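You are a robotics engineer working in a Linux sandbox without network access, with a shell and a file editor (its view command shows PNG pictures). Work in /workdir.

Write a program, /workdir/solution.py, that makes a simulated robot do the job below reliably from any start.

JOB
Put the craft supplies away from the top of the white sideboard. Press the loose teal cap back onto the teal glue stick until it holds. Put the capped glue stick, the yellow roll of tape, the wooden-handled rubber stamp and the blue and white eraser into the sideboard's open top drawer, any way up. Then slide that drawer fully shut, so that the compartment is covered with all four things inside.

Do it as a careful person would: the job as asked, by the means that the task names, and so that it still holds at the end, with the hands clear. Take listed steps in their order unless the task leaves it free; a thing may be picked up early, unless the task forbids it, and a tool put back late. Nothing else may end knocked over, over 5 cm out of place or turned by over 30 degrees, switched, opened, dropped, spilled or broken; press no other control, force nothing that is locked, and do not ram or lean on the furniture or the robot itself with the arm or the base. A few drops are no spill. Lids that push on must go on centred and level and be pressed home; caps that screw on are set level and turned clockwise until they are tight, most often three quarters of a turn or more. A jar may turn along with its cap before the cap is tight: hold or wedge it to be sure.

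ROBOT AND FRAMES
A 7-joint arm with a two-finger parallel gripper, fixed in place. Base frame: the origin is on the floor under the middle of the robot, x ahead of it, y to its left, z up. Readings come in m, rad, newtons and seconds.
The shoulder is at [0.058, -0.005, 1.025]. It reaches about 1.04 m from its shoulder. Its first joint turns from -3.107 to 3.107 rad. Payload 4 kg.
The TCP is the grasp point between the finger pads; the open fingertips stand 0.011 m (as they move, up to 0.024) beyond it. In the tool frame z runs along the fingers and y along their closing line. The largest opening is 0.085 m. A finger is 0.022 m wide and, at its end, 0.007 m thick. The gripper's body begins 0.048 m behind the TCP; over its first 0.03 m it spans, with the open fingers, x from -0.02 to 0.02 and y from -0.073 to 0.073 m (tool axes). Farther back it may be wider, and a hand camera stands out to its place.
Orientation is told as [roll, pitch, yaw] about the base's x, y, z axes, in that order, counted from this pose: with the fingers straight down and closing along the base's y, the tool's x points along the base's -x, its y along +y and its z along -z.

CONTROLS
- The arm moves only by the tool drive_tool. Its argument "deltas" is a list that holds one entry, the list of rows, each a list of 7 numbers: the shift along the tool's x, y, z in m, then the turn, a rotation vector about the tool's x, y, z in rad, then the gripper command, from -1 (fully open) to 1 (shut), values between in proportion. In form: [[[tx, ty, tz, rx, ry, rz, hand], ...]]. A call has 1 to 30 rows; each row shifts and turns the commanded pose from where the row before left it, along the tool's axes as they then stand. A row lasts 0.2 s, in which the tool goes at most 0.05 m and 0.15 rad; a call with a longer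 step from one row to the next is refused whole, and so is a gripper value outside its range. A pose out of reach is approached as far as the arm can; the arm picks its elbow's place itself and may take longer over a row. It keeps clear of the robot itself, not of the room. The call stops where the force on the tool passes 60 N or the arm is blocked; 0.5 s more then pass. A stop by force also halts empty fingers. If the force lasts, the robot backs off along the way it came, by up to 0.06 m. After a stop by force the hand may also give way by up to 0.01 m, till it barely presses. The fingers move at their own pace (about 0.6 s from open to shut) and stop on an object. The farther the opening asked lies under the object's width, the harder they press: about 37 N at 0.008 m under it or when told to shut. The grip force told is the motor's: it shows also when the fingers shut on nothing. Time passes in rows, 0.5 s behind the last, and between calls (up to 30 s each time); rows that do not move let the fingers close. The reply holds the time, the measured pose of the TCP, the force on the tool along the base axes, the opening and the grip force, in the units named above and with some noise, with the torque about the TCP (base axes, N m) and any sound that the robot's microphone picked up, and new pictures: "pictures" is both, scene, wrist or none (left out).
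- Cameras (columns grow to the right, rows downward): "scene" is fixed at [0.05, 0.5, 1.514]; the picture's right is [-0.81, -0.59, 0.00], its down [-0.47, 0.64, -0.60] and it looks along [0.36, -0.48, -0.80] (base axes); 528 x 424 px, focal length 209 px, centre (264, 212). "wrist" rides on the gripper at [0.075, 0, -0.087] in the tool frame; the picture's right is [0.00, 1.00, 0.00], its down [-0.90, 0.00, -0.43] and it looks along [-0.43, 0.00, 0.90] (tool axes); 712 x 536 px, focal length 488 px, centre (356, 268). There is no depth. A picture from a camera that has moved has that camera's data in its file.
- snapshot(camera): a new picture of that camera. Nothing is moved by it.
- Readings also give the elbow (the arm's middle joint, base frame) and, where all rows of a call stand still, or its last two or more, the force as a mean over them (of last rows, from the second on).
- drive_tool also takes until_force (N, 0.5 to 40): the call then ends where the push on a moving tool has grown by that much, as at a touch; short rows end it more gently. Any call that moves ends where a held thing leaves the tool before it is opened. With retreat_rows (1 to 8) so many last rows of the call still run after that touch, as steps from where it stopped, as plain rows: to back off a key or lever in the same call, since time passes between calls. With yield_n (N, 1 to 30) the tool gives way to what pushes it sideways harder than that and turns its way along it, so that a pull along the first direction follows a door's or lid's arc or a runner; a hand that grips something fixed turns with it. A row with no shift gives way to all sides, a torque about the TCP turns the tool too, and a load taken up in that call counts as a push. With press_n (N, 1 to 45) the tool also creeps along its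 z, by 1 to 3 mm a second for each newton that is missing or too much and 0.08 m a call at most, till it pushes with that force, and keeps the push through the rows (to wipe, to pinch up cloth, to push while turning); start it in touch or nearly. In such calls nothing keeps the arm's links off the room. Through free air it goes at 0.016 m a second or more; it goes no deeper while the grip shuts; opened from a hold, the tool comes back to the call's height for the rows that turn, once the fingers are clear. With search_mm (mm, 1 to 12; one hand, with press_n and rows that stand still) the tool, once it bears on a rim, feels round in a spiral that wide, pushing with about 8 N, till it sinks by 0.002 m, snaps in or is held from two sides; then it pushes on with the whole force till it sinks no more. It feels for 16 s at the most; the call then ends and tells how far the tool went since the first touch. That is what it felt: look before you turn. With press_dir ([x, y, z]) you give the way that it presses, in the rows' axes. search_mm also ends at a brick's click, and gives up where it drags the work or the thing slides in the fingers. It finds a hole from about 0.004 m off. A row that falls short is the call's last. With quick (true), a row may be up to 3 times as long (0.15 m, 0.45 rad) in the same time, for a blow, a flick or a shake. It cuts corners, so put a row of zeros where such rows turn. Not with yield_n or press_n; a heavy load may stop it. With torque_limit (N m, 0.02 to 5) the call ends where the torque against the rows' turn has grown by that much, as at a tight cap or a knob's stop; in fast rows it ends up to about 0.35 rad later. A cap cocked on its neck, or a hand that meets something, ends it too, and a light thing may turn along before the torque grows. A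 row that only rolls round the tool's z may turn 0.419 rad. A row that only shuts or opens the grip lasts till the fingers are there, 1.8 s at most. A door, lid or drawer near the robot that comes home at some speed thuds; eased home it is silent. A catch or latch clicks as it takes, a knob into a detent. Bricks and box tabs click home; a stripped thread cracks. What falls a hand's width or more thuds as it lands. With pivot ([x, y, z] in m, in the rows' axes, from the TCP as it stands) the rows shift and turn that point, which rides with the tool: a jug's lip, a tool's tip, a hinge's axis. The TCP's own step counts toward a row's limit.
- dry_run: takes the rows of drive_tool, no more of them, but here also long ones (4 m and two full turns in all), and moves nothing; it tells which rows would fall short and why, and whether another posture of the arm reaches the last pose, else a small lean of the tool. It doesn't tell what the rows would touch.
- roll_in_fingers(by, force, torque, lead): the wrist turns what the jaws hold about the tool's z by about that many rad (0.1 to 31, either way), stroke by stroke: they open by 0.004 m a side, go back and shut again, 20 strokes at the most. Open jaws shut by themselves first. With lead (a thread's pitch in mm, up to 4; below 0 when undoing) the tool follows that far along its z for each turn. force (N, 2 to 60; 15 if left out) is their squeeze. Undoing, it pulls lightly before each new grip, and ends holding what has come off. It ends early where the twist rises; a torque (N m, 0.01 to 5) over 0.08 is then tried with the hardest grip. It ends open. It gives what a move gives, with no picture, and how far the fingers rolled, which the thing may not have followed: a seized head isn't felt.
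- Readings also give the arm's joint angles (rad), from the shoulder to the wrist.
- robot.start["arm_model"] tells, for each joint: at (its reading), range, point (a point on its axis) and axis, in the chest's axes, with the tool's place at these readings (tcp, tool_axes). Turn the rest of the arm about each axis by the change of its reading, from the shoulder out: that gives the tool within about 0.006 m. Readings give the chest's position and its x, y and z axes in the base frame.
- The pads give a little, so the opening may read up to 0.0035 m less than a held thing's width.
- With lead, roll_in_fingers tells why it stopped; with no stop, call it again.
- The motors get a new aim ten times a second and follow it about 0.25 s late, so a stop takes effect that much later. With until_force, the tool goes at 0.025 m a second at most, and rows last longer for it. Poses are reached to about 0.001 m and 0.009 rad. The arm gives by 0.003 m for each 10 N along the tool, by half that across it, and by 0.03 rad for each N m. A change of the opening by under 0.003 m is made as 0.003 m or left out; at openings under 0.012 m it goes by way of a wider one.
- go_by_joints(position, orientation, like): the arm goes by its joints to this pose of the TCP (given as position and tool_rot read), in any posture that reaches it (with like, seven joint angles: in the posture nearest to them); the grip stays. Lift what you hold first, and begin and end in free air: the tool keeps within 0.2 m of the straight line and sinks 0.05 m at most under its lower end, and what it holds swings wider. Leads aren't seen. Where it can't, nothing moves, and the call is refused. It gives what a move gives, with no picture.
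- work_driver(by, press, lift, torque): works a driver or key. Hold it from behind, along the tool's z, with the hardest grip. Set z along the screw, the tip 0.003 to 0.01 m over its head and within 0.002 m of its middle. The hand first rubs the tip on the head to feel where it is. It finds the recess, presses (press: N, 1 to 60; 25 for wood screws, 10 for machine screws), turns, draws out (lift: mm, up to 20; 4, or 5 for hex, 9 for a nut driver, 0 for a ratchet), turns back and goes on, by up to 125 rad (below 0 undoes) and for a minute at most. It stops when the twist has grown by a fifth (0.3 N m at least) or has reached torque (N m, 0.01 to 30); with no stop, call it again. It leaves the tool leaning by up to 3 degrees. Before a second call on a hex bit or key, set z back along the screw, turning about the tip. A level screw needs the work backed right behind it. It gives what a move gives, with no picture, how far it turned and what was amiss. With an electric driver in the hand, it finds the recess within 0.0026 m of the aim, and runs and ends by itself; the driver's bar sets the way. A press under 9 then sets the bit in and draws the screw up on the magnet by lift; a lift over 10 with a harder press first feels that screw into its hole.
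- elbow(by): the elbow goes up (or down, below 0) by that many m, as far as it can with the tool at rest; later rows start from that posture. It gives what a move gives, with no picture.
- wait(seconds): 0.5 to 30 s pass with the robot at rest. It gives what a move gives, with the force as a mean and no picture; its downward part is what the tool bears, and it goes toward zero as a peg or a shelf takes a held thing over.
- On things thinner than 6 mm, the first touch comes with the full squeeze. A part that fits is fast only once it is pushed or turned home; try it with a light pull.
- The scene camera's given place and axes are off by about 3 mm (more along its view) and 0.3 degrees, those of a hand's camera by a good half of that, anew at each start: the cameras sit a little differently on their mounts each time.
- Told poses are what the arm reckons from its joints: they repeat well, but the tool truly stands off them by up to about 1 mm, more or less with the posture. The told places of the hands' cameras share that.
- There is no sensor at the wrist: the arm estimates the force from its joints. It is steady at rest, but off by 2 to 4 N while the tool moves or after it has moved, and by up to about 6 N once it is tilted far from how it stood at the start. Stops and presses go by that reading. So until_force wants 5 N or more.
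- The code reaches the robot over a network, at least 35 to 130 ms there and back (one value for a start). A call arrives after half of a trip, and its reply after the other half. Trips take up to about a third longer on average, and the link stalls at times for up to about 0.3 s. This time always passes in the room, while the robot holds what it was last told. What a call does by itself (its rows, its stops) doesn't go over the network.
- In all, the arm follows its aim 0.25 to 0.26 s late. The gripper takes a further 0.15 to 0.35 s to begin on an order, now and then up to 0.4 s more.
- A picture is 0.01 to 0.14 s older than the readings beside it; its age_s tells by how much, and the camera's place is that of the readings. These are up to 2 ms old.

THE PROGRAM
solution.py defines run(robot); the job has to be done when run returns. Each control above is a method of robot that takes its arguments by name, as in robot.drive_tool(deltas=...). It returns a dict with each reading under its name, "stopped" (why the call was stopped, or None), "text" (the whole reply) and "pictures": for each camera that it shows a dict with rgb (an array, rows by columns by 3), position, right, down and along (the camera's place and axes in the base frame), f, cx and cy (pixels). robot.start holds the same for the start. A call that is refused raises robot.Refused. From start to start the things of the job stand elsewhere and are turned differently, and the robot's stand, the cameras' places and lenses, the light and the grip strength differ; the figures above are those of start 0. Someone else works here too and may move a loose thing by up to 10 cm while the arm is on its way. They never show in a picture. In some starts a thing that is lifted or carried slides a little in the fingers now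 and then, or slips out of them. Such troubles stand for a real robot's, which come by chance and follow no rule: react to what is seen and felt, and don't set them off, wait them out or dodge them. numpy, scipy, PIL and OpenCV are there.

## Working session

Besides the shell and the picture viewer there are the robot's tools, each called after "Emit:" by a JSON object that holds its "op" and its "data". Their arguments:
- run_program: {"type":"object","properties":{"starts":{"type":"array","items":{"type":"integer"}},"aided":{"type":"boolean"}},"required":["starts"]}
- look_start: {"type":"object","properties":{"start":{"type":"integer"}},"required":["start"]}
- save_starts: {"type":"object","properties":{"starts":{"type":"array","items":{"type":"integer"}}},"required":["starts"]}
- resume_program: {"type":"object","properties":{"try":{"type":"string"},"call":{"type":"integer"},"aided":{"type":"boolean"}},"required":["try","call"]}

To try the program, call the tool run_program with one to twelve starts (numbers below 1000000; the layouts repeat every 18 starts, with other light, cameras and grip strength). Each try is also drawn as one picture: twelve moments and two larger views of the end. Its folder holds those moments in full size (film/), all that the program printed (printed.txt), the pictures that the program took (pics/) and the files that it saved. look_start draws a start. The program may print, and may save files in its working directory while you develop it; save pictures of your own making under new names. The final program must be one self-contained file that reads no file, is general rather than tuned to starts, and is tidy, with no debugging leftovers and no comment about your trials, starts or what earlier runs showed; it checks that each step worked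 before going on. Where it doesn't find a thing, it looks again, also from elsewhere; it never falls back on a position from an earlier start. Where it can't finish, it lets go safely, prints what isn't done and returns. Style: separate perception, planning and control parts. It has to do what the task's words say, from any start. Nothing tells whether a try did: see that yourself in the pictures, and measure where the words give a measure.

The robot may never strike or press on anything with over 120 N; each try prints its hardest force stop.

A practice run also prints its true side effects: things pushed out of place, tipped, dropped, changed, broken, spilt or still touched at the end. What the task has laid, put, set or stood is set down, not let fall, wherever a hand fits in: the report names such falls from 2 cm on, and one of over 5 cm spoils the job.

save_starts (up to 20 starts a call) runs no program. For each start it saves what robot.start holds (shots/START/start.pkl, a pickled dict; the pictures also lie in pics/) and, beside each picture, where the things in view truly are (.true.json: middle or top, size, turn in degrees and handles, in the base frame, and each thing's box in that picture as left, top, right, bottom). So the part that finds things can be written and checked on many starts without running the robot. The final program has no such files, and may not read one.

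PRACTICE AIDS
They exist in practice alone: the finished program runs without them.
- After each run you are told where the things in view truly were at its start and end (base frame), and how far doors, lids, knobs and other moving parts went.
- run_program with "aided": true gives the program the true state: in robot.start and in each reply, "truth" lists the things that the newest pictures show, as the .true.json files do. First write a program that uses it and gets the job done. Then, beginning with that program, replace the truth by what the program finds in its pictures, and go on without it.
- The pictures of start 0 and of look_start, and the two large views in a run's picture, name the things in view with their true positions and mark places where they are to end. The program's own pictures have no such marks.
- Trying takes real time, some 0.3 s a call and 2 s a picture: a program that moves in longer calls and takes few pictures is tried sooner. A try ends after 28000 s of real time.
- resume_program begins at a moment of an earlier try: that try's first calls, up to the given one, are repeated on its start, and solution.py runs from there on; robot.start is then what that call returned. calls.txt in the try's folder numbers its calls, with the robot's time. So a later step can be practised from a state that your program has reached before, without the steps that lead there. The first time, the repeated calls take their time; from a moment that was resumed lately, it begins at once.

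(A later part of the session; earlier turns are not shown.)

```bash
cd /workdir && cat src/c_view.py src/e_find.py
```

```text
# ======================================================================================
# Perception
# ======================================================================================

# Colours as log(red/green), log(blue/green) against white: direction, tolerance on it,
# and the strength at which a pixel counts half.
COLOURS = {"teal": (2.92, 0.3, 0.18), "blue": (2.2, 0.25, 0.38),
           "yellow": (-1.35, 0.17, 0.38), "wood": (-0.93, 0.18, 0.27)}


def sample(image, pixels):
    """Bilinear values of an image at (column, row) positions."""
    pixels = np.clip(pixels, 0, np.array(image.shape[1::-1]) - 1.001)
    column, row = pixels.astype(int).T
    right, down = (pixels % 1).T.reshape(2, -1, *[1] * (image.ndim - 2))
    upper = image[row, column] * (1 - right) + image[row, column + 1] * right
    lower = image[row + 1, column] * (1 - right) + image[row + 1, column + 1] * right
    return upper * (1 - down) + lower * down


def fill_hull(image, pixels, value):
    hull = cv2.convexHull(np.round(np.clip(pixels, -4000, 4000) * 16).astype(np.int32))
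    cv2.fillConvexPoly(image, hull, value, cv2.LINE_8, 4)


class View:
    """A picture with its camera. `covers` are convex bodies that stand in its way."""

    def __init__(self, picture, covers=()):
        self.rgb = np.asarray(picture["rgb"], np.float32)
        self.camera = Pose(np.array(picture["position"], float),
                           np.array([picture[axis] for axis in ("right", "down", "along")], float).T)
        self.focal = float(picture["f"])
        self.centre = np.array([picture["cx"], picture["cy"]]) - 0.5
        self.size = np.array(self.rgb.shape[1::-1])
        self.clear = np.ones(self.rgb.shape[:2], np.uint8)
        for body in covers:
            self.cover(body)
        self.clear = cv2.erode(self.clear, np.ones((9, 9), np.uint8))
        smooth = cv2.GaussianBlur(self.rgb, (0, 0), 0.8)
        logs = np.log(smooth + 6)
        chroma = logs[..., ::2] - logs[..., 1:2]
        light = smooth.mean(2)
        few, few_light = chroma[::4, ::4].reshape(-1, 2), light[::4, ::4].ravel()
        strength = np.linalg.norm(few, axis=1)
        white = strength <= max(0.3, np.percentile(strength, 10))
        white &= few_light >= np.percentile(few_light[white], 70)
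        self.chroma = chroma - np.median(few[white], axis=0)
        self.light = light / np.median(few_light[white])
        self.blank = np.zeros_like(self.clear)
        self._maps = {}

    def cover(self, body):
        fill_hull(self.clear, self.project(body), 0)

    def without(self, things, margin=0.002):
        """The same view with these things blanked to plain white."""
        if not things:
            return self
        other = copy.copy(self)
        other.blank, other._maps = self.blank.copy(), {}
        for thing in things:
            for points, _ in thing.kind.parts:
                grown = thing.pose.outer(points)[:, None] + margin * np.vstack([np.eye(3), -np.eye(3)])
                fill_hull(other.blank, self.project(grown.reshape(-1, 3)), 1)
        other.chroma = self.chroma * (1 - other.blank[..., None])
        return other

    def project(self, points):
        local = self.camera.inner(points)
        return self.centre + self.focal * local[..., :2] / np.maximum(local[..., 2:], 0.005)

    def rays(self, pixels):
        flat = (np.atleast_2d(pixels) - self.centre) / self.focal
        return np.c_[flat, np.ones(len(flat))] @ self.camera.R.T

    def at_level(self, pixels, level):
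        rays = self.rays(pixels)
        return self.camera.p + rays * (level - self.camera.p[2]) / np.minimum(rays[:, 2:], -1e-3)

    def scale(self, point):
        """Pixels to the metre at a point."""
        return self.focal / max(self.camera.inner(point)[2], 0.02)

    def shows(self, points):
        pixels = self.project(np.atleast_2d(points))
        within = ((pixels >= 2) & (pixels < self.size - 3)).all(1)
        column, row = np.where(within[:, None], pixels, 0).astype(int).T
        return within & (self.clear[row, column] > 0)

    def colour(self, name):
        """How surely each pixel has that colour, from 0 to 1."""
        if name not in self._maps:
            direction, tolerance, half = COLOURS[name]
            off = np.abs(wrap(np.arctan2(self.chroma[..., 1], self.chroma[..., 0]) - direction))
            share = (ramp(np.linalg.norm(self.chroma, axis=2), 0.6 * half, 1.4 * half)
                     * ramp(off, 1.4 * tolerance, 0.8 * tolerance)).astype(np.float32)
            lettering = cv2.getStructuringElement(cv2.MORPH_ELLIPSE, (7, 7))
            self._maps[name] = cv2.morphologyEx(share, cv2.MORPH_CLOSE, lettering) * self.clear
        return self._maps[name]

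    def busy(self):
        """1 where the picture has colour or sharp detail, 0 where it shows a plain white surface."""
        logs = np.log(cv2.GaussianBlur(self.light, (0, 0), 1.0) + 0.15)
        detail = np.abs(cv2.GaussianBlur(logs, (0, 0), 0.7) - cv2.GaussianBlur(logs, (0, 0), 3.0)) > 0.035
        coloured = np.linalg.norm(cv2.blur(self.chroma, (5, 5)), axis=2) > 0.24
        busy = ((detail | coloured) & (self.blank == 0)).astype(np.uint8)
        return cv2.dilate(cv2.morphologyEx(busy, cv2.MORPH_CLOSE, np.ones((15, 15), np.uint8)), np.ones((7, 7), np.uint8))

    def slopes(self, edge, pose, blur):
        """Slope of the log colours across an edge, for its left side, and which points are seen."""
        if blur not in self._maps:
            logs = np.log(cv2.GaussianBlur(self.rgb, (0, 0), blur) + 12)
            self._maps[blur] = np.stack(np.gradient(logs, axis=(1, 0)), axis=-1) * np.float32(blur)
        points = pose.outer(edge[0])
        pixels = self.project(points)
        along = self.project(points + 1e-4 * edge[1] @ pose.R.T) - pixels
        across = along[:, ::-1] * [1, -1] / (np.linalg.norm(along, axis=1, keepdims=True) + 1e-12)
        return np.einsum("nck,nk->nc", sample(self._maps[blur], pixels), across), self.shows(points)

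    def sharpness(self, edge, pose, blur, half=0.02):
        """How plainly each point of an edge shows, from 0 to 1, and which points are seen."""
        slopes, seen = self.slopes(edge, pose, blur)
        strength = np.sqrt((slopes ** 2).mean(1))
        return strength / (strength + half) * seen, seen


LIKE_ENOUGH = {"teal": 0.48, "yellow": 0.58, "blue": 0.45, "wood": 0.7}
WHITE_ENDS = {ERASER: 1, OPEN_STICK: 3}     # the part that tells a thing's two ends apart


def match(view, kind, pose):
    """Overlap of a thing's drawn colour with the colour seen around it: (overlap, share in view).
    A part of a larger patch of that colour does not count."""
    spot = pose.outer(kind.spot)
    scale = view.scale(spot)
    shrink = max(1, int(scale / 1200))
    half = int((kind.span / 2 * 1.25 + 0.008) * scale / shrink)
    origin = np.round(view.project(spot)).astype(int) - half * shrink
    first = np.maximum(-(origin // shrink), 0)
    last = np.minimum((view.size - 1 - origin) // shrink + 1, 2 * half)
    if (last <= first).any():
        return 0.0, 0.0
    drawn = np.zeros((2 * half, 2 * half), np.uint8)
    bodies = [(pose.outer(points), coloured) for points, coloured in kind.parts]
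    bodies.sort(key=lambda body: -np.linalg.norm(body[0].mean(0) - view.camera.p))
    for points, coloured in bodies:
        fill_hull(drawn, (view.project(points) - origin) / shrink, int(coloured))
    rim = 2 * max(2, round(0.006 * scale / shrink)) + 1
    around = cv2.dilate(drawn, np.ones((rim, rim), np.uint8))
    inside = np.s_[first[1]:last[1], first[0]:last[0]]
    low, high = origin + first * shrink, origin + (last - 1) * shrink + 1
    window = np.s_[low[1]:high[1]:shrink, low[0]:high[0]:shrink]
    colour, visible = view.colour(kind.colour)[window], drawn[inside] & view.clear[window]
    both, area = float((colour * visible).sum()), int(visible.sum())
    spill = float((colour * around[inside]).sum()) - both
    apart = ramp(spill / (int((around[inside] & view.clear[window]).sum()) - area + 1), 0.7, 0.25)
    return apart * both / (area + spill + 1), area / (int(drawn.sum()) + 1)


def likeness(views, kind, pose):
    """From 0 to 1: how well the views that could show the thing do show it."""
    overlaps, weights = np.array([match(view, kind, pose) for view in views]).T
    if kind is OPEN_STICK:
        sight = np.array([view.camera.p - pose.outer(kind.spot) for view in views])
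        slant = np.linalg.norm(np.cross(sight, pose.R[:, 2]), axis=1) / np.linalg.norm(sight, axis=1)
        weights = weights * ramp(slant, 0.15, 0.35)     # the label pales at a grazing angle
    return float(overlaps @ weights / max(weights.sum(), 0.8))


def colour_spots(views, kind, level):
    """Places at a level over which a view has a patch of the thing's colour and about its size."""
    spots = []
    for view in views:
        scale = view.scale(view.at_level(view.centre, level)[0]) / 3
        small = cv2.resize(view.colour(kind.colour), None, fx=1 / 3, fy=1 / 3, interpolation=cv2.INTER_AREA)
        if kind is TAPE:
            hole = 2 * int(0.022 * scale) + 1
            small = cv2.morphologyEx(small, cv2.MORPH_CLOSE, cv2.getStructuringElement(cv2.MORPH_ELLIPSE, (hole, hole)))
        width = max(0.25 * kind.span * scale, 1.0)
        patch = cv2.GaussianBlur(small, (0, 0), width) - 0.8 * cv2.GaussianBlur(small, (0, 0), 2 * width)
        reach = 2 * int(width) + 1
        rows, columns = np.nonzero((patch >= cv2.dilate(patch, np.ones((reach, reach)))) & (patch > 0.04))
        spots += [(view, np.array([column, row]) * 3 + 1.0) for row, column in zip(rows, columns)]
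    return spots


def find(views, kind, level, where, others=()):
    """The best match of a kind of thing that rests at a level, or None. `where` tells which
    points count; what the other things hide or explain is left out."""
    views = [view.without([other for other in others if other.kind.colour == kind.colour]) for view in views]

    def thing(stance, place):
        pose = kind.resting(stance, *place, level)
        prior = bool(where(pose.outer(kind.spot))) * (0.92 if stance else 1.0)
        return Thing(kind, pose, prior * likeness(views, kind, pose))

    def improved(best, stance, place, step):
        moves = np.diag([step, step, 1.5 * step / max(kind.span / 2, 0.02)])[:3 if kind.stances[stance][1] else 2]
        for _ in range(4):
            before = best
            for move in moves:
                for other_place in (place + move, place - move):
                    other = thing(stance, other_place)
                    if other.likeness > best.likeness:
                        best, place = other, other_place
                        break
            if best is before:
                break
        return best, stance, place

    spots, trials = colour_spots(views, kind, level), []
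    for stance in range(len(kind.stances)):
        height = kind.resting(stance, 0, 0, 0, level).outer(kind.spot)[2]
        places, fresh = [], []
        for view, pixel in spots:
            point = view.at_level(pixel, height)[0]
            if where(point) and all(np.linalg.norm(point - other) > 0.008 for other in places):
                places.append(point)
                yaws = np.arange(0, kind.stances[stance][1] or 0.1, np.pi / 6)
                turned = [(thing(stance, (*point[:2], yaw)), stance, np.array([*point[:2], yaw])) for yaw in yaws]
                fresh += sorted(turned, key=lambda trial: -trial[0].likeness)[:2]
        trials += sorted(fresh, key=lambda trial: -trial[0].likeness)[:5]
    for step, keep in ((0.005, 8), (0.0025, 4), (0.0012, 2), (0.0005, 2)):
        trials.sort(key=lambda trial: -trial[0].likeness)
        trials = [improved(*trial, step) for trial in trials[:keep]]
    if not trials:
        return None
    best, stance, place = max(trials, key=lambda trial: trial[0].likeness)
    if best.likeness < LIKE_ENOUGH[kind.colour]:
        return None
    if kind in WHITE_ENDS and kind.stances[stance][1]:
        both_ways = [best, thing(stance, place + [0, 0, np.pi])]
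        return max(both_ways, key=lambda way: white_end_score(views, way))
    return best


def white_end_score(views, thing):
    """How plainly the outline of a thing's white end shows."""
    points = thing.pose.outer(thing.kind.parts[WHITE_ENDS[thing.kind]][0])
    total = 0.0
    for view in views:
        hull = cv2.convexHull(view.project(points).astype(np.float32), returnPoints=False)[:, 0]
        sides = [(a, b) for a, b in zip(points[hull], points[np.roll(hull, 1)]) if np.linalg.norm(a - b) > 0.004]
        if sides:
            edge = joined(*(line(a, b, int(np.linalg.norm(a - b) / 0.002)) for a, b in sides))
            total += mean_sharpness([view], edge, Pose(np.zeros(3), np.eye(3)), 1.5)
    return total


def find_all(views, kinds, level, where):
    """Those of the kinds that rest at a level. Cap and stick are both teal, so each is sought
    apart from the other, in the order that explains more."""
    def in_order(order):
        things = []
        for kind in order:
            things += filter(None, [find(views, kind, level, where, things)])
        return things

    teal = [kind for kind in kinds if kind.colour == "teal"]
    pair = max(map(in_order, itertools.permutations(teal)), key=lambda things: sum(t.likeness for t in things))
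    return pair + in_order([kind for kind in kinds if kind not in teal])


class Clutter:
    """Whatever else stands on a plain surface: the cells that no view sees the surface through.
    Pictures from above tell little of heights, so all counts as low, but as tall behind `back`."""
    CELL, LOW_CELLS = 0.01, 4

    def __init__(self, views, board, low, high, things, back=np.inf):
        self.frame, self.low, self.high = board.frame, np.array(low), np.array(high)
        shape = np.round((self.high - self.low) / self.CELL).astype(int)
        grid = np.indices((*shape[:2], self.LOW_CELLS)).reshape(3, -1).T
        cells = self.frame.outer(self.low + (grid + 0.5) * self.CELL)
        free, seen = np.zeros((2, len(cells)), bool)
        for view in views:
            pixels = view.project(cells)
            behind = self.frame.inner(view.at_level(pixels, low[2]))
            useful = view.shows(cells) & ((behind > self.low) & (behind < self.high))[:, :2].all(1)
            if low[2] < board.TOP:
                useful &= ~board.over_top(view.at_level(pixels, board.TOP), -0.01)
            free |= useful & (sample(view.without(things, 0.008).busy(), pixels) < 0.5)
            seen |= useful
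        for thing in things:
            free |= thing.distance(cells) < 0.012
        filled = np.zeros(shape, bool)
        filled[..., :self.LOW_CELLS] = np.logical_and.accumulate((seen & ~free).reshape(*shape[:2], -1), axis=2)
        tall = self.low[0] + np.arange(shape[0]) * self.CELL > back
        filled[tall] = filled[tall][..., :1]
        self.gap = (distance_transform_edt(~filled) - 0.7) * self.CELL if filled.any() else np.ones(shape)

    @classmethod
    def on_top(cls, views, board, things):
        return cls(views, board, (0.012, -0.74, board.TOP), (0.442, 0.74, board.TOP + 0.22), things, back=0.28)

    @classmethod
    def in_drawer(cls, views, board):
        return cls(views, board, (board.panel + 0.03, -0.2, board.FLOOR), (0, 0.2, board.FLOOR + 0.07), [])

    def distance(self, points):
        local = self.frame.inner(points)
        within = np.clip(local, self.low + self.CELL / 2, self.high - self.CELL / 2)
        gap = map_coordinates(self.gap, ((within - self.low) / self.CELL - 0.5).T, order=1, mode="nearest")
        return gap + np.linalg.norm(local - within, axis=1)
```

```bash
cd /workdir && cat src/f_rims.py src/g_plan.py
```

```text
RIM_DEPTH_ERROR = 0.0024    # a cap's rims look a little small, and so put it too far away


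def open_rims(view, rims, pose):
    """Those parts of a round thing's rims, given as (radius, height), that a view can see."""
    eye, edges = pose.inner(view.camera.p), []
    for radius, z in rims:
        points, tangents = arc(radius, z)
        free = view.shows(pose.outer(points))
        for wide, above in rims:
            if above > z:
                passing = points + (eye - points) * (above - z) / (eye[2] - z)
                free &= np.hypot(*passing[:, :2].T) > wide + 0.0003
        edges.append((points[free], tangents[free]))
    return joined(*edges)


def fit_rims(view, rims, pose, reach):
    """Shifts an upright round thing on its level until its rims lie on the view's edges.
    Gives its pose and how plainly they show."""
    def shift(by):
        return pose.shifted([*by, 0.0])

    edge = open_rims(view, rims, pose)
    if len(edge[0]) < 30:
        return pose, 0.0
    steps = np.arange(-reach, reach + 1e-9, 0.0005)
    blur = max(1.4, round(0.0004 * view.scale(pose.outer(edge[0][-1])), 1))
    pose = shift(max(itertools.product(steps, steps), key=lambda by: view.sharpness(edge, shift(by), blur, 0.04)[0].sum()))
    edge = open_rims(view, rims, pose)
    if len(edge[0]) < 30:
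        return pose, 0.0
    score, by = climb(lambda by: view.sharpness(edge, shift(by), 0.7 * blur, 0.04)[0].mean(), np.zeros(2), 0.0003)
    return shift(by), score


def neck_rim(views, near):
    """The middle of an upright open stick's neck rim, where the sight lines of close views cross.
    None if they do not show it near the pose given."""
    squares, eyes = [], [view.camera.p for view in views]
    for view in views:
        pose, plainness = fit_rims(view, STICK_RIMS, near, 0.008)
        if plainness < 0.33:
            return None
        ray = pose.outer([0, 0, NECK_TOP]) - view.camera.p
        squares.append(np.eye(3) - np.outer(ray, ray) / (ray @ ray))
    rim = np.linalg.solve(sum(squares), sum(square @ eye for square, eye in zip(squares, eyes)))
    apart = max(np.linalg.norm(square @ (rim - eye)) for square, eye in zip(squares, eyes))
    return rim if apart < 0.0006 and abs(rim[2] - near.p[2] - NECK_TOP) < 0.008 else None


def fit_held_cap(views, mount, guess):
    """The cap's pose in the tool frame, from views of a camera mounted so.
    Between the pads it can slide, and swing about their closing line."""
    tools = [view.camera @ mount.inverse() for view in views]
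    top = guess.outer([0, 0, CAP_HEIGHT])
    sight = (top - mount.p) / np.linalg.norm(top - mount.p)

    def placed(across, aside, along, swing):
        axes = turn(1, swing) @ guess.R
        return Pose(top + across * np.cross(Y_LINE[0], sight) + aside * Y_LINE[0] + along * sight
                    - axes[:, 2] * CAP_HEIGHT, axes)

    def scorer(rims, pose, blur):
        edges = [open_rims(view, rims, tool @ pose) for view, tool in zip(views, tools)]
        return lambda by: sum(view.sharpness(edge, tool @ placed(*by), blur, 0.04)[0].sum() / max(len(edge[0]), 30)
                              for view, tool, edge in zip(views, tools, edges)) / len(views)

    score = scorer(CAP_RIMS[1:], guess, 1.4)
    grid = itertools.product(np.arange(-10, 11) * 0.0006, np.arange(-4, 5) * 0.0006, (-0.004, 0, 0.004, 0.008), [0.0])
    by = np.array(max(grid, key=score))
    score = scorer(CAP_RIMS, placed(*by), 1.0)
    fits = [climb(score, by + [0, 0, 0, swing], np.array([0.0003, 0.0003, 0.001, 0.02]))
            for swing in np.arange(-0.24, 0.25, 0.08)]
    _, by = max(fits, key=lambda fit: fit[0] - 0.1 * abs(fit[1][3]))
    return placed(*by).shifted(-RIM_DEPTH_ERROR * sight)


def settle_depth(cap, taken, mount, rim_error, trust):
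    """Pictures tell a held cap's distance less well than the height at which it was taken off the top,
    unless it has slid since. `rim_error` is how much too high the same pictures put the stick."""
    up, sight = cap.R[:, 2], cap.p - mount.p
    higher = up @ (taken.p - cap.p) + rim_error
    return cap.shifted(trust * higher * sight / (up @ sight)) if abs(higher) < 0.0028 else cap


# ======================================================================================
# Planning
# ======================================================================================

WIDE_OPEN = 0.085
HAND_LENGTH, WRIST_REACH = 0.3095, (0.27, 0.722)
PITCHES = np.arange(-0.55, 0.96, 0.1)
TIP_CLEARANCE = 0.003


def skin(low, high, spacing):
    """Points on the faces of a box."""
    counts = np.ceil(np.subtract(high, low) / spacing).astype(int) + 1
    grid = np.indices(counts).reshape(3, -1).T
    grid = grid[((grid == 0) | (grid == counts - 1)).any(1)]
    return np.add(low, grid / (counts - 1) * np.subtract(high, low))


def hand_points(opening, held=None):
    """Points on the hand, and on a thing that it holds, in the tool frame."""
    bodies = [skin(*box, 0.014) for box in finger_boxes(opening)] + [skin(*box, 0.03) for box in HAND_BOXES]
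    return np.vstack(bodies + ([held.pose.outer(held.kind.points)[::2]] if held else []))


class Reach:
    """What the arm can do, judged from its shoulder."""

    def __init__(self, shoulder):
        self.shoulder = shoulder

    def bearing(self, point):
        return float(np.arctan2(point[1] - self.shoulder[1], point[0] - self.shoulder[0]))

    def swing(self, pose):
        """How far the camera is turned from the arm's outer side."""
        return float(wrap(attitude_angles(pose.R)[0] - self.bearing(pose.p)))

    def strain(self, *poses):
        """0 for easy poses, rising toward the arm's limits, infinite beyond them."""
        worst = 0.0
        for pose in poses:
            wrist = pose.p - HAND_LENGTH * pose.R[:, 2] - self.shoulder
            stretch = np.linalg.norm(wrist)
            swing = abs(wrap(np.arctan2(pose.R[1, 0], pose.R[0, 0]) - self.bearing(pose.p)))
            if not WRIST_REACH[0] < stretch < WRIST_REACH[1] or swing > 2.3 or np.hypot(*wrist[:2]) < 0.18:
                return np.inf
            worst = max(worst, 0.25 * swing ** 2 + 1.5 * ramp(stretch, 0.69, 0.722) + ramp(stretch, 0.33, 0.27))
        return worst

    def between(self, start, goal, step, swing=None):
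        """Poses along a straight line; the hand turns the way that keeps its wrist off its limit."""
        first, last = attitude_angles(start.R), attitude_angles(goal.R)
        bearing = self.bearing(start.p)
        first[0] = bearing + (self.swing(start) if swing is None else swing)
        last[0] = bearing + wrap(self.bearing(goal.p) - bearing) + self.swing(goal)
        turning = np.abs(last - first).sum() / min(3.5 * step + 0.02, 0.135)
        count = max(1, int(np.ceil(max(np.linalg.norm(goal.p - start.p) / step, turning))))
        return [Pose(start.p + (goal.p - start.p) * share, attitude(*(first + (last - first) * share)))
                for share in np.arange(1, count + 1) / count]

    def through(self, stops, step):
        return [pose for a, b in zip(stops, stops[1:]) for pose in self.between(a, b, step)]


class Surroundings:
    """Everything that the hand has to keep clear of."""

    def __init__(self, board, clutter, things):
        self.board, self.clutter, self.things = board, clutter, things
        front, (rail, rail_top) = board.panel, board.RAIL
        self.body = ((0, -board.HALF_LENGTH, 0), (board.DEPTH, board.HALF_LENGTH, board.TOP))
        self.drawer = [((front, -board.HALF_PANEL, board.PANEL_FOOT), (front + 0.03, board.HALF_PANEL, board.PANEL_TOP)),
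                       ((front, board.HALF_FLOOR, board.PANEL_FOOT), (0, rail + 0.01, rail_top + 0.01)),
                       ((front, -rail - 0.01, board.PANEL_FOOT), (0, -board.HALF_FLOOR, rail_top + 0.01))]
        # Lamps, jars and the like stand along the back of the top and at its ends, and may overhang.
        self.unseen = [((0.36, -1, 0), (1, 1, 1.1)), ((0, -1, 1.0), (1, -0.54, 1.3)), ((0, 0.4, 0), (1, 1, 1.1))]

    def way_up(self, pose, least):
        """Poses straight above one, to over the top's level and by a least rise."""
        rise = max(self.board.TOP + 0.03 - pose.p[2], least)
        return [pose.shifted(UP * height) for height in np.arange(0.002, rise + 0.02, 0.02)]

    def crowding(self, poses, points, spare=None):
        """0 where points of the tool frame keep a good gap along these poses; about 10 at a touch."""
        def closeness(distances, gap):
            return max(0.0, 1 - float(distances.min()) / gap) ** 2

        world = np.vstack([pose.outer(points) for pose in poses])
        local = self.board.frame.inner(world)
        lift = [0, 0, 0.025 if local[:, 2].min() > self.board.TOP - 0.004 else 0.0]
        cost = 10 * closeness(box_distance(local + lift, *self.body), 0.025)
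        cost += sum(10 * closeness(box_distance(local, *box), 0.025) for box in self.drawer)
        cost += sum(2 * closeness(box_distance(local, *box), 0.04) for box in self.unseen)
        high = world[:, 2] > self.board.TOP + 0.055
        cost += sum(4 * closeness(clutter.distance(world) + 0.008 * high, 0.02) for clutter in self.clutter)
        for thing in self.things:
            near = world[np.abs(world - thing.middle).max(1) < 0.08]
            if thing is not spare and len(near):
                cost += 10 * closeness(thing.distance(near), 0.016)
        return cost


def cheapest(choices, more_cost, count=6):
    """The best few of (cost, choice) pairs, once a dearer, never negative cost is added."""
    best = []
    for cost, choice in sorted(choices, key=lambda pair: pair[0]):
        if cost == np.inf or len(best) == count and cost >= best[-1][0]:
            break
        best = sorted(best + [(cost + more_cost(choice), choice)], key=lambda pair: pair[0])[:count]
    return [choice for cost, choice in best if cost < np.inf]


@dataclass
class Grasp:
    pose: Pose
    width: float
    opening: float
    crowding: float = 0.0

    @property
    def hover(self):
        return self.pose.shifted(0.065 * UP - 0.045 * self.pose.R[:, 2])


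def grasp_pose(point, level, yaw, pitch, grip):
    """The tool pose whose pads hold a point well without touching the surface below."""
    axes, tip = attitude(yaw, pitch), fingertip(grip.width)
    lowest = level + TIP_CLEARANCE + tip * np.cos(pitch) + 0.011 * abs(np.sin(pitch))
    height = max(point[2] + (tip - grip.depth) * np.cos(pitch), lowest)
    pad = np.array([(x, 0, tip - z) for x in np.linspace(-0.011, 0.011, 23) for z in np.linspace(0, 0.037, 38)]) @ axes.T
    level_with = np.exp(-((pad[:, 2] + height - point[2]) / 0.002) ** 2) + 1e-12
    return Pose(np.array([*(point[:2] - level_with @ pad[:, :2] / level_with.sum()), height]), axes)


def plan_grasps(thing, reach, surroundings, purpose=lambda pose: 0.0):
    """Good ways to take a thing. `purpose` tells what a grasp costs for what is to follow."""
    choices, level = [], thing.foot
    for grip in thing.kind.grips:
        point, lines = thing.pose.outer(grip.point), grip.lines @ thing.pose.R.T
        slopes = np.abs(lines[:, 2])
        for closing in lines[slopes <= min(slopes.min() + 0.05, 0.35)]:
            for side, pitch in itertools.product((-1, 1), PITCHES):
                yaw = np.arctan2(closing[1], closing[0]) + side * np.pi / 2
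                pose = grasp_pose(point, level, yaw, pitch, grip)
                for spare, tight in ((0.026, 0.0), (0.014, 0.6)):
                    grasp = Grasp(pose, grip.width, min(grip.width + spare, WIDE_OPEN))
                    choices.append((grip.cost + tight + 3 * (pitch - 0.3) ** 2 + reach.strain(pose, grasp.hover)
                                    + purpose(pose), grasp))

    def crowding(grasp):
        way = surroundings.way_up(grasp.hover, 0.0) + reach.between(grasp.hover, grasp.pose, 0.02)
        knock = max(0.0, 1 - thing.distance(grasp.pose.outer(PALM)).min() / 0.008)
        grasp.crowding = surroundings.crowding(way, hand_points(grasp.opening), thing) + 10 * knock
        return grasp.crowding
    return cheapest(choices, crowding)


PALM = skin((-0.02, -0.02, -0.05), (0.02, 0.02, -0.048), 0.005)


def plan_set_downs(held, width, tool, spots, reach, surroundings, tilts, purpose):
    """Good tool poses at which a held thing just rests on one of the (point, cost) spots,
    with the hand's pitch changed by one of the tilts, the first for choice."""
    _, pitch, _ = attitude_angles(tool.R)
    body, choices = held.pose.outer(held.kind.points), []
    pads = np.vstack([corners(*box) for box in finger_boxes(width)])
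    for yaw, tilt in itertools.product(np.arange(24) * np.pi / 12, tilts):
        if PITCHES[0] - 0.05 <= pitch + tilt <= PITCHES[-1] + 0.05:
            axes = attitude(yaw, pitch + tilt)
            under = axes @ held.middle
            under[2] = min((body @ axes[2]).min(), (pads @ axes[2]).min())
            for point, cost in spots:
                pose = Pose(point - under, axes)
                choices.append((cost + 5 * abs(tilt - tilts[0]) + reach.strain(pose) + purpose(pose), pose))
    points = hand_points(min(width + 0.02, WIDE_OPEN), held)

    def crowding(pose):
        way = surroundings.way_up(pose, 0.06)
        return surroundings.crowding(way, points) + reach.strain(way[-1]) - min(reach.strain(way[-1]), 1.0)
    return cheapest(choices, crowding)


def drawer_spots(board, near):
    """Places on the drawer's floor as (point, cost): its middle is best, then what is near a point."""
    side = np.clip(board.frame.inner(near)[1], -0.05, 0.05)
    return [(board.frame.outer([x, y, board.FLOOR]), 30 * (x - board.panel / 2 - 0.03) ** 2 + 3 * (y - side) ** 2)
            for x in np.arange(board.panel + 0.09, -0.03, 0.025) for y in np.arange(-0.15, 0.151, 0.025)]


def top_spots(board, near):
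    """Places on the top as (point, cost): near a point, and not too close to the edge."""
    spots = [(x, board.frame.outer([x, y, board.TOP])) for x in np.arange(0.04, 0.25, 0.03)
             for y in np.arange(-0.36, 0.25, 0.03)]
    return [(spot, 3 * np.hypot(*(spot - near)[:2]) + ramp(x, 0.09, 0.03)) for x, spot in spots]


def plan_route(start, goal, points, reach, surroundings, carrying):
    """Stops from start to goal: up, across and down. A held thing goes low, and over the top
    or the drawer all the way."""
    board, routes = surroundings.board, []
    a, b = board.frame.inner([start.p, goal.p])
    level = board.FLOOR if max(a[2], b[2]) < board.TOP - 0.02 else board.TOP
    for height in np.arange(level + (0.012 if carrying else 0.06), board.TOP + 0.3, 0.02):
        first, last = (pose.shifted(UP * max(0.0, height - pose.outer(points)[:, 2].min())) for pose in (start, goal))
        stops = [start, first, last, goal]
        if carrying and (a[0] > 0.03) != (b[0] > 0.03):
            crossing = a[1] + (b[1] - a[1]) * (a[0] - 0.03) / (a[0] - b[0])
            if abs(crossing) > 0.15:
                via = board.frame.outer([0.03, np.clip(crossing, -0.15, 0.15), max(first.p[2], last.p[2])])
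                stops.insert(2, Pose(via, reach.between(first, last, 1.0)[0].R))
        routes.append((6 * (height - board.TOP), stops))

    def crowding(stops):
        way = reach.through(stops[1:-1], 0.02)
        return surroundings.crowding(way, points) + min(reach.strain(*way), 20.0)
    return cheapest(routes, crowding, 1)[0]


def viewpoint(target, heading, distance, pitch, mount, reach):
    """A tool pose from which the wrist camera, mounted so, looks at a point."""
    choices = []
    for more_pitch, more_distance, share in itertools.product((0, 0.1, 0.2, 0.3, -0.1, -0.2), (0, -0.04), (0.5, 1.0)):
        axes = attitude(heading + share * wrap(reach.bearing(target) - heading), pitch + more_pitch)
        pose = Pose(target - axes @ (mount.R[:, 2] * (distance + more_distance) + mount.p), axes)
        stretch = np.linalg.norm(pose.p - HAND_LENGTH * axes[:, 2] - reach.shoulder)
        choices.append((abs(more_pitch) - 3 * more_distance + 0.2 * share + 30 * max(0, stretch - 0.69), pose))
    return min(choices, key=lambda pair: pair[0])[1]


def lookout(pose, aside, reach):
    """A pose like the given one, swung aside about the shoulder and drawn in to where the air is free."""
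    offset = pose.p - reach.shoulder
    radius = np.clip(np.hypot(*offset[:2]), 0.33, 0.45 if aside else 0.55)
    bearing = np.clip(reach.bearing(pose.p) + aside, -1.7, 1.7)
    return Pose(reach.shoulder + turn(2, bearing) @ [radius, 0, offset[2]], turn(2, aside) @ pose.R)


def righting_tilts(thing, tool):
    """Changes of a holding hand's pitch, the best first, after which a round thing settles a quarter turn
    nearer to upright. Empty if it is upright or the hand cannot turn it so far."""
    axis, pitch = thing.pose.R[:, 2], attitude_angles(tool.R)[1]
    if thing.upright or abs(axis @ tool.R[:, 1]) > 0.15:
        return []
    way = np.sign(0.2 - pitch if axis[2] < -0.7 else axis @ np.cross(UP, tool.R[:, 1]))
    topple = np.arctan2(thing.kind.high[0], thing.kind.middle[2])
    tilts = way * (np.pi / 2 - topple * np.array([0.0, 0.14, 0.28, 0.42, 0.56]))
    return [tilt for tilt in tilts if PITCHES[0] - 0.03 < pitch + tilt < PITCHES[-1] + 0.03]


def lying_cost(thing, reach):
    """What it costs to take a thing that lies so with a hand that can then stand it up."""
    x, y, z = thing.pose.R[:, 2]
    return 0.0 if abs(z) > 0.7 else 2 * min(reach.strain(Pose(thing.middle, attitude(np.arctan2(-y, -x), PITCHES[-1]))), 3.0)


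def level_tool(cap, yaw):
    """Tool axes that hold a cap level, given its pose in the tool frame."""
    x, y, z = cap.R[:, 2]
    return attitude(yaw, np.arcsin(x), np.arctan2(-y, -z))


def capping_cost(grasp, stick, reach):
    """What a grasp of the standing cap costs for putting it on the stick."""
    pitch = attitude_angles(grasp.R)[1]
    there = Pose(stick.pose.p + (GLUE_TOP + 0.04) * UP, attitude(reach.bearing(stick.pose.p), pitch))
    return reach.strain(there) + 6 * (pitch - 0.35) ** 2


def plan_stick_views(stick, held, width, start, reach, surroundings):
    """Pairs of tool poses, the nearer first, that show the stick's neck from both sides. The cap is
    held level and, where there is room, just over the top, so that it could not fall far."""
    choices = []
    for swing, aside, height in itertools.product(np.arange(-5, 6) * 0.4, (0, -0.01, 0.01), (0.012, 0.03, 0.06, 0.098)):
        tool = level_tool(held.pose, reach.bearing(stick.pose.p) + swing)
        feet = (stick.pose.p + height * UP + 0.047 * np.cross(tool[:, 1], UP)
                + np.outer(aside + np.array([-1, 1]) * (0.018 + 0.27 * height), tool[:, 1]))
        pair = sorted((Pose(foot - tool @ held.pose.p, tool) for foot in feet), key=lambda pose: np.linalg.norm(pose.p - start.p))
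        over = Pose(stick.pose.p + NECK_TOP * UP - tool @ held.pose.p, tool)
        overhang = ramp(surroundings.board.frame.inner(feet)[:, 0].min(), 0.014, -0.004)
        choices.append((25 * height + 20 * abs(aside) + 2.5 * overhang + 0.2 * np.linalg.norm(tool - start.R)
                        + reach.strain(*pair, over), pair))
    points = hand_points(width, held)
    return cheapest(choices, lambda pair: surroundings.crowding(pair + [pair[1].shifted(0.04 * UP)], points))


def plan_hooking(tool, foot, rim, allowance):
    """Legs, as (poses, gain), that seat a cap whose mouth's middle is at `foot` in the tool frame.
    The fit is tighter than the arm is exact. So the cap comes down leaning, passes the neck's rim with
    its low lip, draws the neck against that lip, and is then levelled on the way down.
    The allowance shifts all of it outward, in mm."""
    outward = np.cross(UP, tool[:, 1])

    def pose(lean, out, up):
        axes = Rotation.from_rotvec(0.25 * lean * tool[:, 1]).as_matrix() @ tool
        return Pose(rim + ((out + allowance) * outward + up * UP) / 1000 - axes @ foot, axes)

    # Steps are (share of the lean, mm outward, mm over the rim).
    legs = [([(0.4, -0.8, 18), (0.8, -0.8, 16), (1, -0.8, 14), (1, -0.8, 12)], 1.0),
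            ([(1, -0.8, 10), (1, -0.8, 8.5)], 0.5),
            ([(1, -0.8, 6), (1, -1, 4.4), (1, -1.9, 4)], 0.5),
            ([(1, -2.3, 3), (1, -2.1, 1), (1, -1.4, -0.8)], 0.3),
            ([(1, 0.2, -1), (1, 2, -1.2)], 0.0),
            ([(1, 2, -2), (0.7, 2, -2.6), (0.4, 2, -3.3), (0, 1.8, -4.2)], 0.0),
            ([(0, 0.8, -5), (0, 0, -5.8)], 0.0)]
    return [([pose(*step) for step in steps], gain) for steps, gain in legs]


def plan_pushes(board, reach):
    """Ways to push the drawer shut with the fingertips, as lists of tool poses from just before
    its front panel to home. The hand leans more as it nears the top's edge."""
    def pose(x, y, yaw, pitch):
        axes = attitude(board.heading + yaw, pitch)
        pads = np.vstack([corners(*box) for box in finger_boxes(0.0)[::3]]) @ axes.T
        front = (pads @ board.frame.R[:, 0]).max()
        return Pose(board.frame.outer([x - front, y, 0.735]) - axes[:, 2] * [0, 0, fingertip(0.0)], axes)

    choices = []
    for y, yaw, pitch in itertools.product((0, -0.05, 0.05, -0.1, 0.1, -0.16, 0.16), (0, -0.3, 0.3), (0.3, 0.2, 0.4)):
        way = [pose(board.panel - 0.02, y, yaw, pitch)]
        way += [pose(x, y, yaw, np.interp(x, (-0.24, -0.07), (pitch, 0.7)))
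                for x in np.arange(board.FACE, board.panel, -0.03)[::-1]]
        choices.append((4 * abs(y) + abs(yaw) + abs(pitch - 0.3) + min(reach.strain(*way), 50.0), way))
    return cheapest(choices, lambda way: 0.0, 12)
```

```bash
cd /workdir && cat src/h_arm.py src/z_dev.py build.py ev.sh pics.py dev.py
```

```text
# ======================================================================================
# Control
# ======================================================================================

class Stopped(Trouble):
    """A move did not run to its end."""


class Arm:
    """Drives the tool through poses, and keeps track of the pose that it was last told."""
    FAST, CAREFUL, SLOW = 0.04, 0.022, 0.008    # step of one row
    GIVE = 0.0013                               # how far the aim runs ahead of a blocked tool for each newton
    AT_REST = np.diag([-1.0, 1.0, -1.0])        # the tool axes from which readings count

    def __init__(self, robot):
        self.robot, self.reading = robot, robot.start
        self.aim, self.asked = self.pose, WIDE_OPEN
        self.reach = Reach(np.add(robot.start["chest position"], robot.start["arm_model"]["point"][1]))
        self.mount = self.pose.inverse() @ self.view().camera

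    @property
    def pose(self):
        turned = Rotation.from_euler("xyz", self.reading["tool_rot"]).as_matrix()
        return Pose(np.array(self.reading["position"], float), turned @ self.AT_REST)

    @property
    def width(self):
        return float(self.reading["grip_width"])

    @property
    def heard(self):
        return str(self.reading.get("heard") or "")

    def near(self, pose, distance, angle):
        miss = self.pose.inverse() @ pose
        return np.linalg.norm(miss.p) < distance and Rotation.from_matrix(miss.R).magnitude() < angle

    def view(self, held=None, covered=True):
        """The newest wrist picture, with the fingers and what they hold marked as in the way."""
        covers = [corners(*box) for box in finger_boxes(self.width)] if covered else []
        covers += [held.pose.outer(held.kind.points)] if held else []
        return View(self.reading["pictures"]["wrist"], [self.pose.outer(body) for body in covers])

    def scene_view(self):
        """The newest scene picture, with the arm marked as in the way."""
        joints = [self.reach.shoulder - 0.3 * UP, self.reach.shoulder, np.array(self.reading["elbow"]),
                  self.pose.outer([0, 0, -HAND_LENGTH]), self.pose.p]
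        girth = corners([-0.055] * 3, [0.055] * 3)
        return View(self.reading["pictures"]["scene"], [np.vstack([a + girth, b + girth]) for a, b in zip(joints, joints[1:])])

    def rows(self, poses):
        hand = float(np.clip(1 - 2 * self.asked / WIDE_OPEN, -1, 1))
        steps = [before.inverse() @ after for before, after in zip([self.aim] + poses, poses)]
        return [[*step.p.tolist(), *Rotation.from_matrix(step.R).as_rotvec().tolist(), hand] for step in steps]

    def drive(self, poses, rest=0, pictures="none", **limits):
        """Goes through the poses and rests for some rows. Tells why it did not get there, if so."""
        poses = poses + [poses[-1] if poses else self.aim] * rest
        while poses:
            batch, poses = poses[:30], poses[30:]
            try:
                self.reading = self.robot.drive_tool(deltas=[self.rows(batch)],
                                                     pictures="none" if poses else pictures, **limits)
            except self.robot.Refused as refusal:
                raise Stopped(f"a move was refused ({refusal})") from refusal
            if self.reading["stopped"] or not self.near(batch[-1], 0.02, 0.12):
                self.aim = self.pose
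                return self.reading["stopped"] or "the arm fell short of a pose"
            self.aim = batch[-1]
        return None

    def go(self, *stops, step=FAST, pictures="none"):
        """Goes through free air by straight lines, and makes sure that it has arrived."""
        for _ in range(3):
            why = self.drive(self.reach.through([self.aim, *stops], step), 2, pictures)
            if why:
                raise Stopped(why)
            if self.near(stops[-1], 0.003, 0.02):
                return
            self.aim, stops = self.pose, stops[-1:]
        if not self.near(stops[-1], 0.008, 0.06):
            raise Stopped("the arm fell short of a pose")

    def swing_to(self, goal):
        """Goes to a pose high in free air, ending with the elbow up and the wrist in mid range."""
        try:
            self.reading = self.robot.go_by_joints(
                position=goal.p.tolist(), orientation=Rotation.from_matrix(goal.R @ self.AT_REST).as_euler("xyz").tolist(),
                like=[self.reach.bearing(goal.p), 0.2, 0.0, 1.6, 0.0, 0.9, 0.0])
        except self.robot.Refused:
            return False
        self.aim = self.pose
        return self.near(goal, 0.02, 0.12)

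    def raise_elbow(self):
        """Brings the elbow back on top if it has swung aside."""
        wrist = self.pose.outer([0, 0, -HAND_LENGTH]) - self.reach.shoulder
        aside = np.cross(UP, wrist) @ (self.reading["elbow"] - self.reach.shoulder) / np.hypot(*wrist[:2])
        if abs(aside) > 0.09:
            with contextlib.suppress(self.robot.Refused):
                self.reading = self.robot.elbow(by=0.25)

    def look(self, held=None):
        why = self.drive([], 1, "wrist")
        if why:
            raise Stopped(why)
        return self.view(held=held)

    def can_do(self, stops):
        """Whether the arm could go through these poses."""
        way = self.reach.through([self.aim, *stops], 0.05)
        way = way[::-max(1, int(np.ceil(len(way) / 28)))][::-1]
        try:
            return not self.robot.dry_run(deltas=[self.rows(way)]).get("would fall short")
        except self.robot.Refused:
            return False

    def set_fingers(self, opening):
        self.asked = opening
        self.drive([], 5)

    def shift(self, by):
        """Moves slowly by a shift, close to other things."""
        return self.drive(self.reach.between(self.aim, self.aim.shifted(by), self.SLOW))

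    def feel(self, by, force):
        """Moves slowly by a shift until something resists. Tells whether something did."""
        return bool(self.drive(self.reach.between(self.aim, self.aim.shifted(by), 0.005), until_force=force))

    def thread(self, legs, point):
        """Leads a point of the tool frame along (poses, gain) legs. After each leg that share of the miss
        is taken off the following ones. Tells whether nothing held the point up."""
        bias = np.zeros(3)
        for poses, gain in legs:
            if self.drive([pose.shifted(-bias) for pose in poses], 2):
                return False
            miss = self.pose.outer(point) - poses[-1].outer(point)
            if gain < 1 and miss[2] > 0.0018:
                return False
            bias += gain * miss
        return True


# ---- development logging ----
import pickle as _pickle, sys as _sys, time as _time, traceback as _tb
np.set_printoptions(suppress=True,linewidth=200,precision=4)
_NAMES=('glue stick cap','glue stick','washi tape roll','rubber stamp','eraser'); _LOG=[]; _F=open('trace.txt','w'); _STATE={'n':0}
def _say(*a): print(*a,file=_F,flush=True)
def _short(x):
    if isinstance(x,Thing): return f"<{x.kind.name} {np.round(x.middle,4).tolist()} up{x.pose.R[2,2]:.2f} L{x.likeness:.2f}>"
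    if isinstance(x,Kind): return x.name
    if isinstance(x,Pose): return f"<{np.round(x.p,4).tolist()} {np.round(attitude_angles(x.R),2).tolist()}>"
    if isinstance(x,Sideboard): return f"<board {np.round(x.numbers,3).tolist()}>"
    if isinstance(x,Grasp): return f"<grasp {_short(x.pose)} {x.width} {x.opening:.3f}>"
    if isinstance(x,(tuple,list)): return '['+' '.join(_short(y) for y in x[:2])+(' ..' if len(x)>2 else '')+']'
    if isinstance(x,np.ndarray): return str(np.round(x,4).tolist()) if x.size<7 else 'arr'
    if isinstance(x,(float,np.floating)): return f"{x:.4g}"
    if isinstance(x,(str,int,bool,np.bool_)) or x is None: return str(x)
    return '_'
def _traced(f,name,args=True):
    def g(*a,**k):
        if args: _say(f">{name}",' '.join(_short(x) for x in a))
        try: r=f(*a,**k)
        except Exception as e: _say(f"!{name} {type(e).__name__} {e}"); raise
        if r is not None or not args: _say(f"={name}",_short(r))
        return r
    return g
for _n in ('find','fit_sideboard','fit_rims','plan_grasps','plan_set_downs','fit_held_cap','neck_rim','plan_stick_views','settle_depth','cap_is_inverted'):
    if _n in globals(): globals()[_n]=_traced(globals()[_n],_n,False)
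for _n,_f in list(vars(Job).items()):
    if callable(_f) and not _n.startswith('_') and _n not in ('in_drawer','undone','viewpoint','route','check_hold','look_from','persist','travel','move','in_hand'): setattr(Job,_n,_traced(_f,_n))
_match=match
def match(view,kind,pose):
    r=_match(view,kind,pose)
    if _sys._getframe(1).f_code.co_name=='pick': _say('=match',_short(r))
    return r
_drive=Arm.thread
def _thread(self,legs,point):
    r=_drive(self,legs,point); _say('note thread',r,np.round((self.pose.outer(point)-legs[-1][0][-1].outer(point))*1e3,1)); return r
Arm.thread=_thread
Arm.can_do=_traced(Arm.can_do,'can_do',False)
class _Robot:
    def __init__(s,r): s._r=r; s.start=r.start; s.Refused=r.Refused; _LOG.append(('start',r.start))
    def __getattr__(s,n):
        def f(**k):
            r=getattr(s._r,n)(**k); _STATE['n']+=1
            if n=='dry_run':
                if r.get('would fall short'): _say('  dry',r['text'][:200].replace('\n',' '))
            elif 'position' in r:
                _say(f"  #{_STATE['n']} {n if n!='drive_tool' else len(k['deltas'][0])} t{r['time']} p{r['position']} w{r['grip_width']} F{r.get('mean force',r['wrist_force'])} q{np.round(r['joint angles'],1).tolist()}",*[f"{a}={b}" for a,b in k.items() if a not in('deltas','pictures')],('STOP:'+r['stopped'].split(':',1)[-1][:70]) if r['stopped'] else '',('HEARD:'+str(r['heard'])) if r.get('heard') else '',f"g{r['grasp_force']}",f"PIC{len(_LOG)}" if r.get('pictures') else '')
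                extra=[l for l in r['text'].split('\n') if not l.startswith(('time','position','tool_rot','wrist_force','mean force','torque','grip_w','grasp_f','joint','elbow','chest','heard','picture','scene','wrist'))]
                if extra and not (r['stopped'] and extra==[r['stopped']]): _say('  TEXT',' | '.join(extra)[:260])
            for t in r.get('truth',[]):
                if t['name'] in _NAMES and r.get('pictures'):
                    old=_STATE.get(t['name']); _STATE[t['name']]=t
                    if old and np.linalg.norm(np.subtract(old['centre'],t['centre']))>.003 and np.linalg.norm(np.subtract(t['centre'],r['position']))>.05: _say('  TRUTH',t['name'],old['centre'],'->',t['centre'],'tilt',t['tilt'])
            if r.get('pictures'): _LOG.append((_STATE['n'],r))
            return r
        return f
_run=run
def run(robot):
    try: _run(_Robot(robot))
    except Exception: _say(_tb.format_exc()); print(_tb.format_exc()[-400:])
    finally: _pickle.dump(_LOG,open('log.pkl','wb'))
import sys,glob
src=''.join(open(f).read() for f in sorted(glob.glob('/workdir/src/[a-y]_*.py')))
open('/workdir/lib.py','w').write(src)
if len(sys.argv)>1:
    if sys.argv[1]=='dev': src+=open('/workdir/src/z_dev.py').read()
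    for f in sys.argv[2:]: src+=open(f).read()
    open('/workdir/solution.py','w').write(src)
#!/bin/bash
# key events of the runs with a given number
for d in runs/$1_start*; do echo "== $d $(grep -c '  #' $d/trace.txt) calls"; grep -E "^!|TRUTH.*\], *tilt|HEARD|STOP|  dry|Error|^note|TEXT" $d/trace.txt | grep -v "until_force=6 STOP: the force on the tool changed" | grep -vE "TRUTH.*-> \[[^]]*, 0\.(5|6)[0-9]*\] tilt [0-3]$" | sed -E 's/, /,/g; s/ F\[[^]]*\] q\[[^]]*\]//; s/the force on the tool changed by as much as was asked[^A-Z]*/force /' | awk '/^!/{k=$0; sub(/^![a-z_]* /,"",k); if(k==last)next; last=k} !/^!/{last=""} {print}' | uniq | cut -c1-200; done
from dev import *
L=pickle.load(open(f'runs/{sys.argv[1]}/log.pkl','rb')); idx=[int(a) for a in sys.argv[2:]] or range(len(L))
n=len(idx); cols=min(n,2 if n<=4 else 3 if n<=6 else 4 if n<=12 else 6)
tile([draw(view_of(L[i][1])) for i in idx],'v/a.png',cols,min(1,1700/712/cols),[f'{i} #{L[i][0]}' for i in idx])
import pickle,sys,glob,time,os
sys.path.insert(0,'/workdir')
from lib import *
import lib
from truthlib import board_truth
from logsheet import tile
np.set_printoptions(suppress=True,linewidth=200,precision=4)
def pose_of(r): return Pose(np.array(r['position']),Rotation.from_euler('xyz',r['tool_rot']).as_matrix()@np.diag([-1.,1,-1]))
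def view_of(r,cam='wrist'):
    t=pose_of(r); return View(r['pictures'][cam],[t.outer(corners(*b)) for b in finger_boxes(r['grip_width'])])
def true_board(s):
    x,y,a=board_truth(s); return Sideboard(Pose(np.array([x,y,0]),turn(2,a)),0.28)
NAMES={'glue stick cap':CAP,'glue stick':OPEN_STICK,'washi tape roll':TAPE,'rubber stamp':STAMP,'eraser':ERASER}
def true_things(L):
    T={}
    for _,r in L:
        for t in r.get('truth',[]):
            if t['name'] in NAMES: T[NAMES[t['name']]]=Thing(NAMES[t['name']],Pose(np.array([*t['centre'][:2],t['foot_top_z'][0]]),turn(2,np.radians(t['yaw']))))
    return T
def log(s): return pickle.load(open(sorted(glob.glob(f'/workdir/runs/00[89]_start{s}/log.pkl'))[-1],'rb'))
def draw(v,things=(),edges=(),gain=None,box=None,k=1):
    im=v.rgb*(gain or 225/np.percentile(v.rgb,98)); x0,y0,x1,y1=box or (0,0,*v.size)
    im=np.clip(im,0,255).astype(np.uint8); im=np.pad(im,((400,400),(400,400),(0,0)))[y0+400:y1+400,x0+400:x1+400]
    im=cv2.resize(im,None,fx=k,fy=k,interpolation=cv2.INTER_CUBIC)
    f=lambda P:np.round(np.clip((v.project(P)-[x0,y0]+.5)*k-.5,-9000,9000)*16).astype(np.int32)
    for t in things:
        for P,c in t.kind.parts: cv2.polylines(im,[cv2.convexHull(f(t.pose.outer(P)))],True,(255,0,0) if c else (255,0,255),1,cv2.LINE_AA,4)
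    for P in edges:
        for q in f(P): cv2.circle(im,tuple(map(int,q)),12,(255,0,0),-1,cv2.LINE_AA,4)
    return im
```

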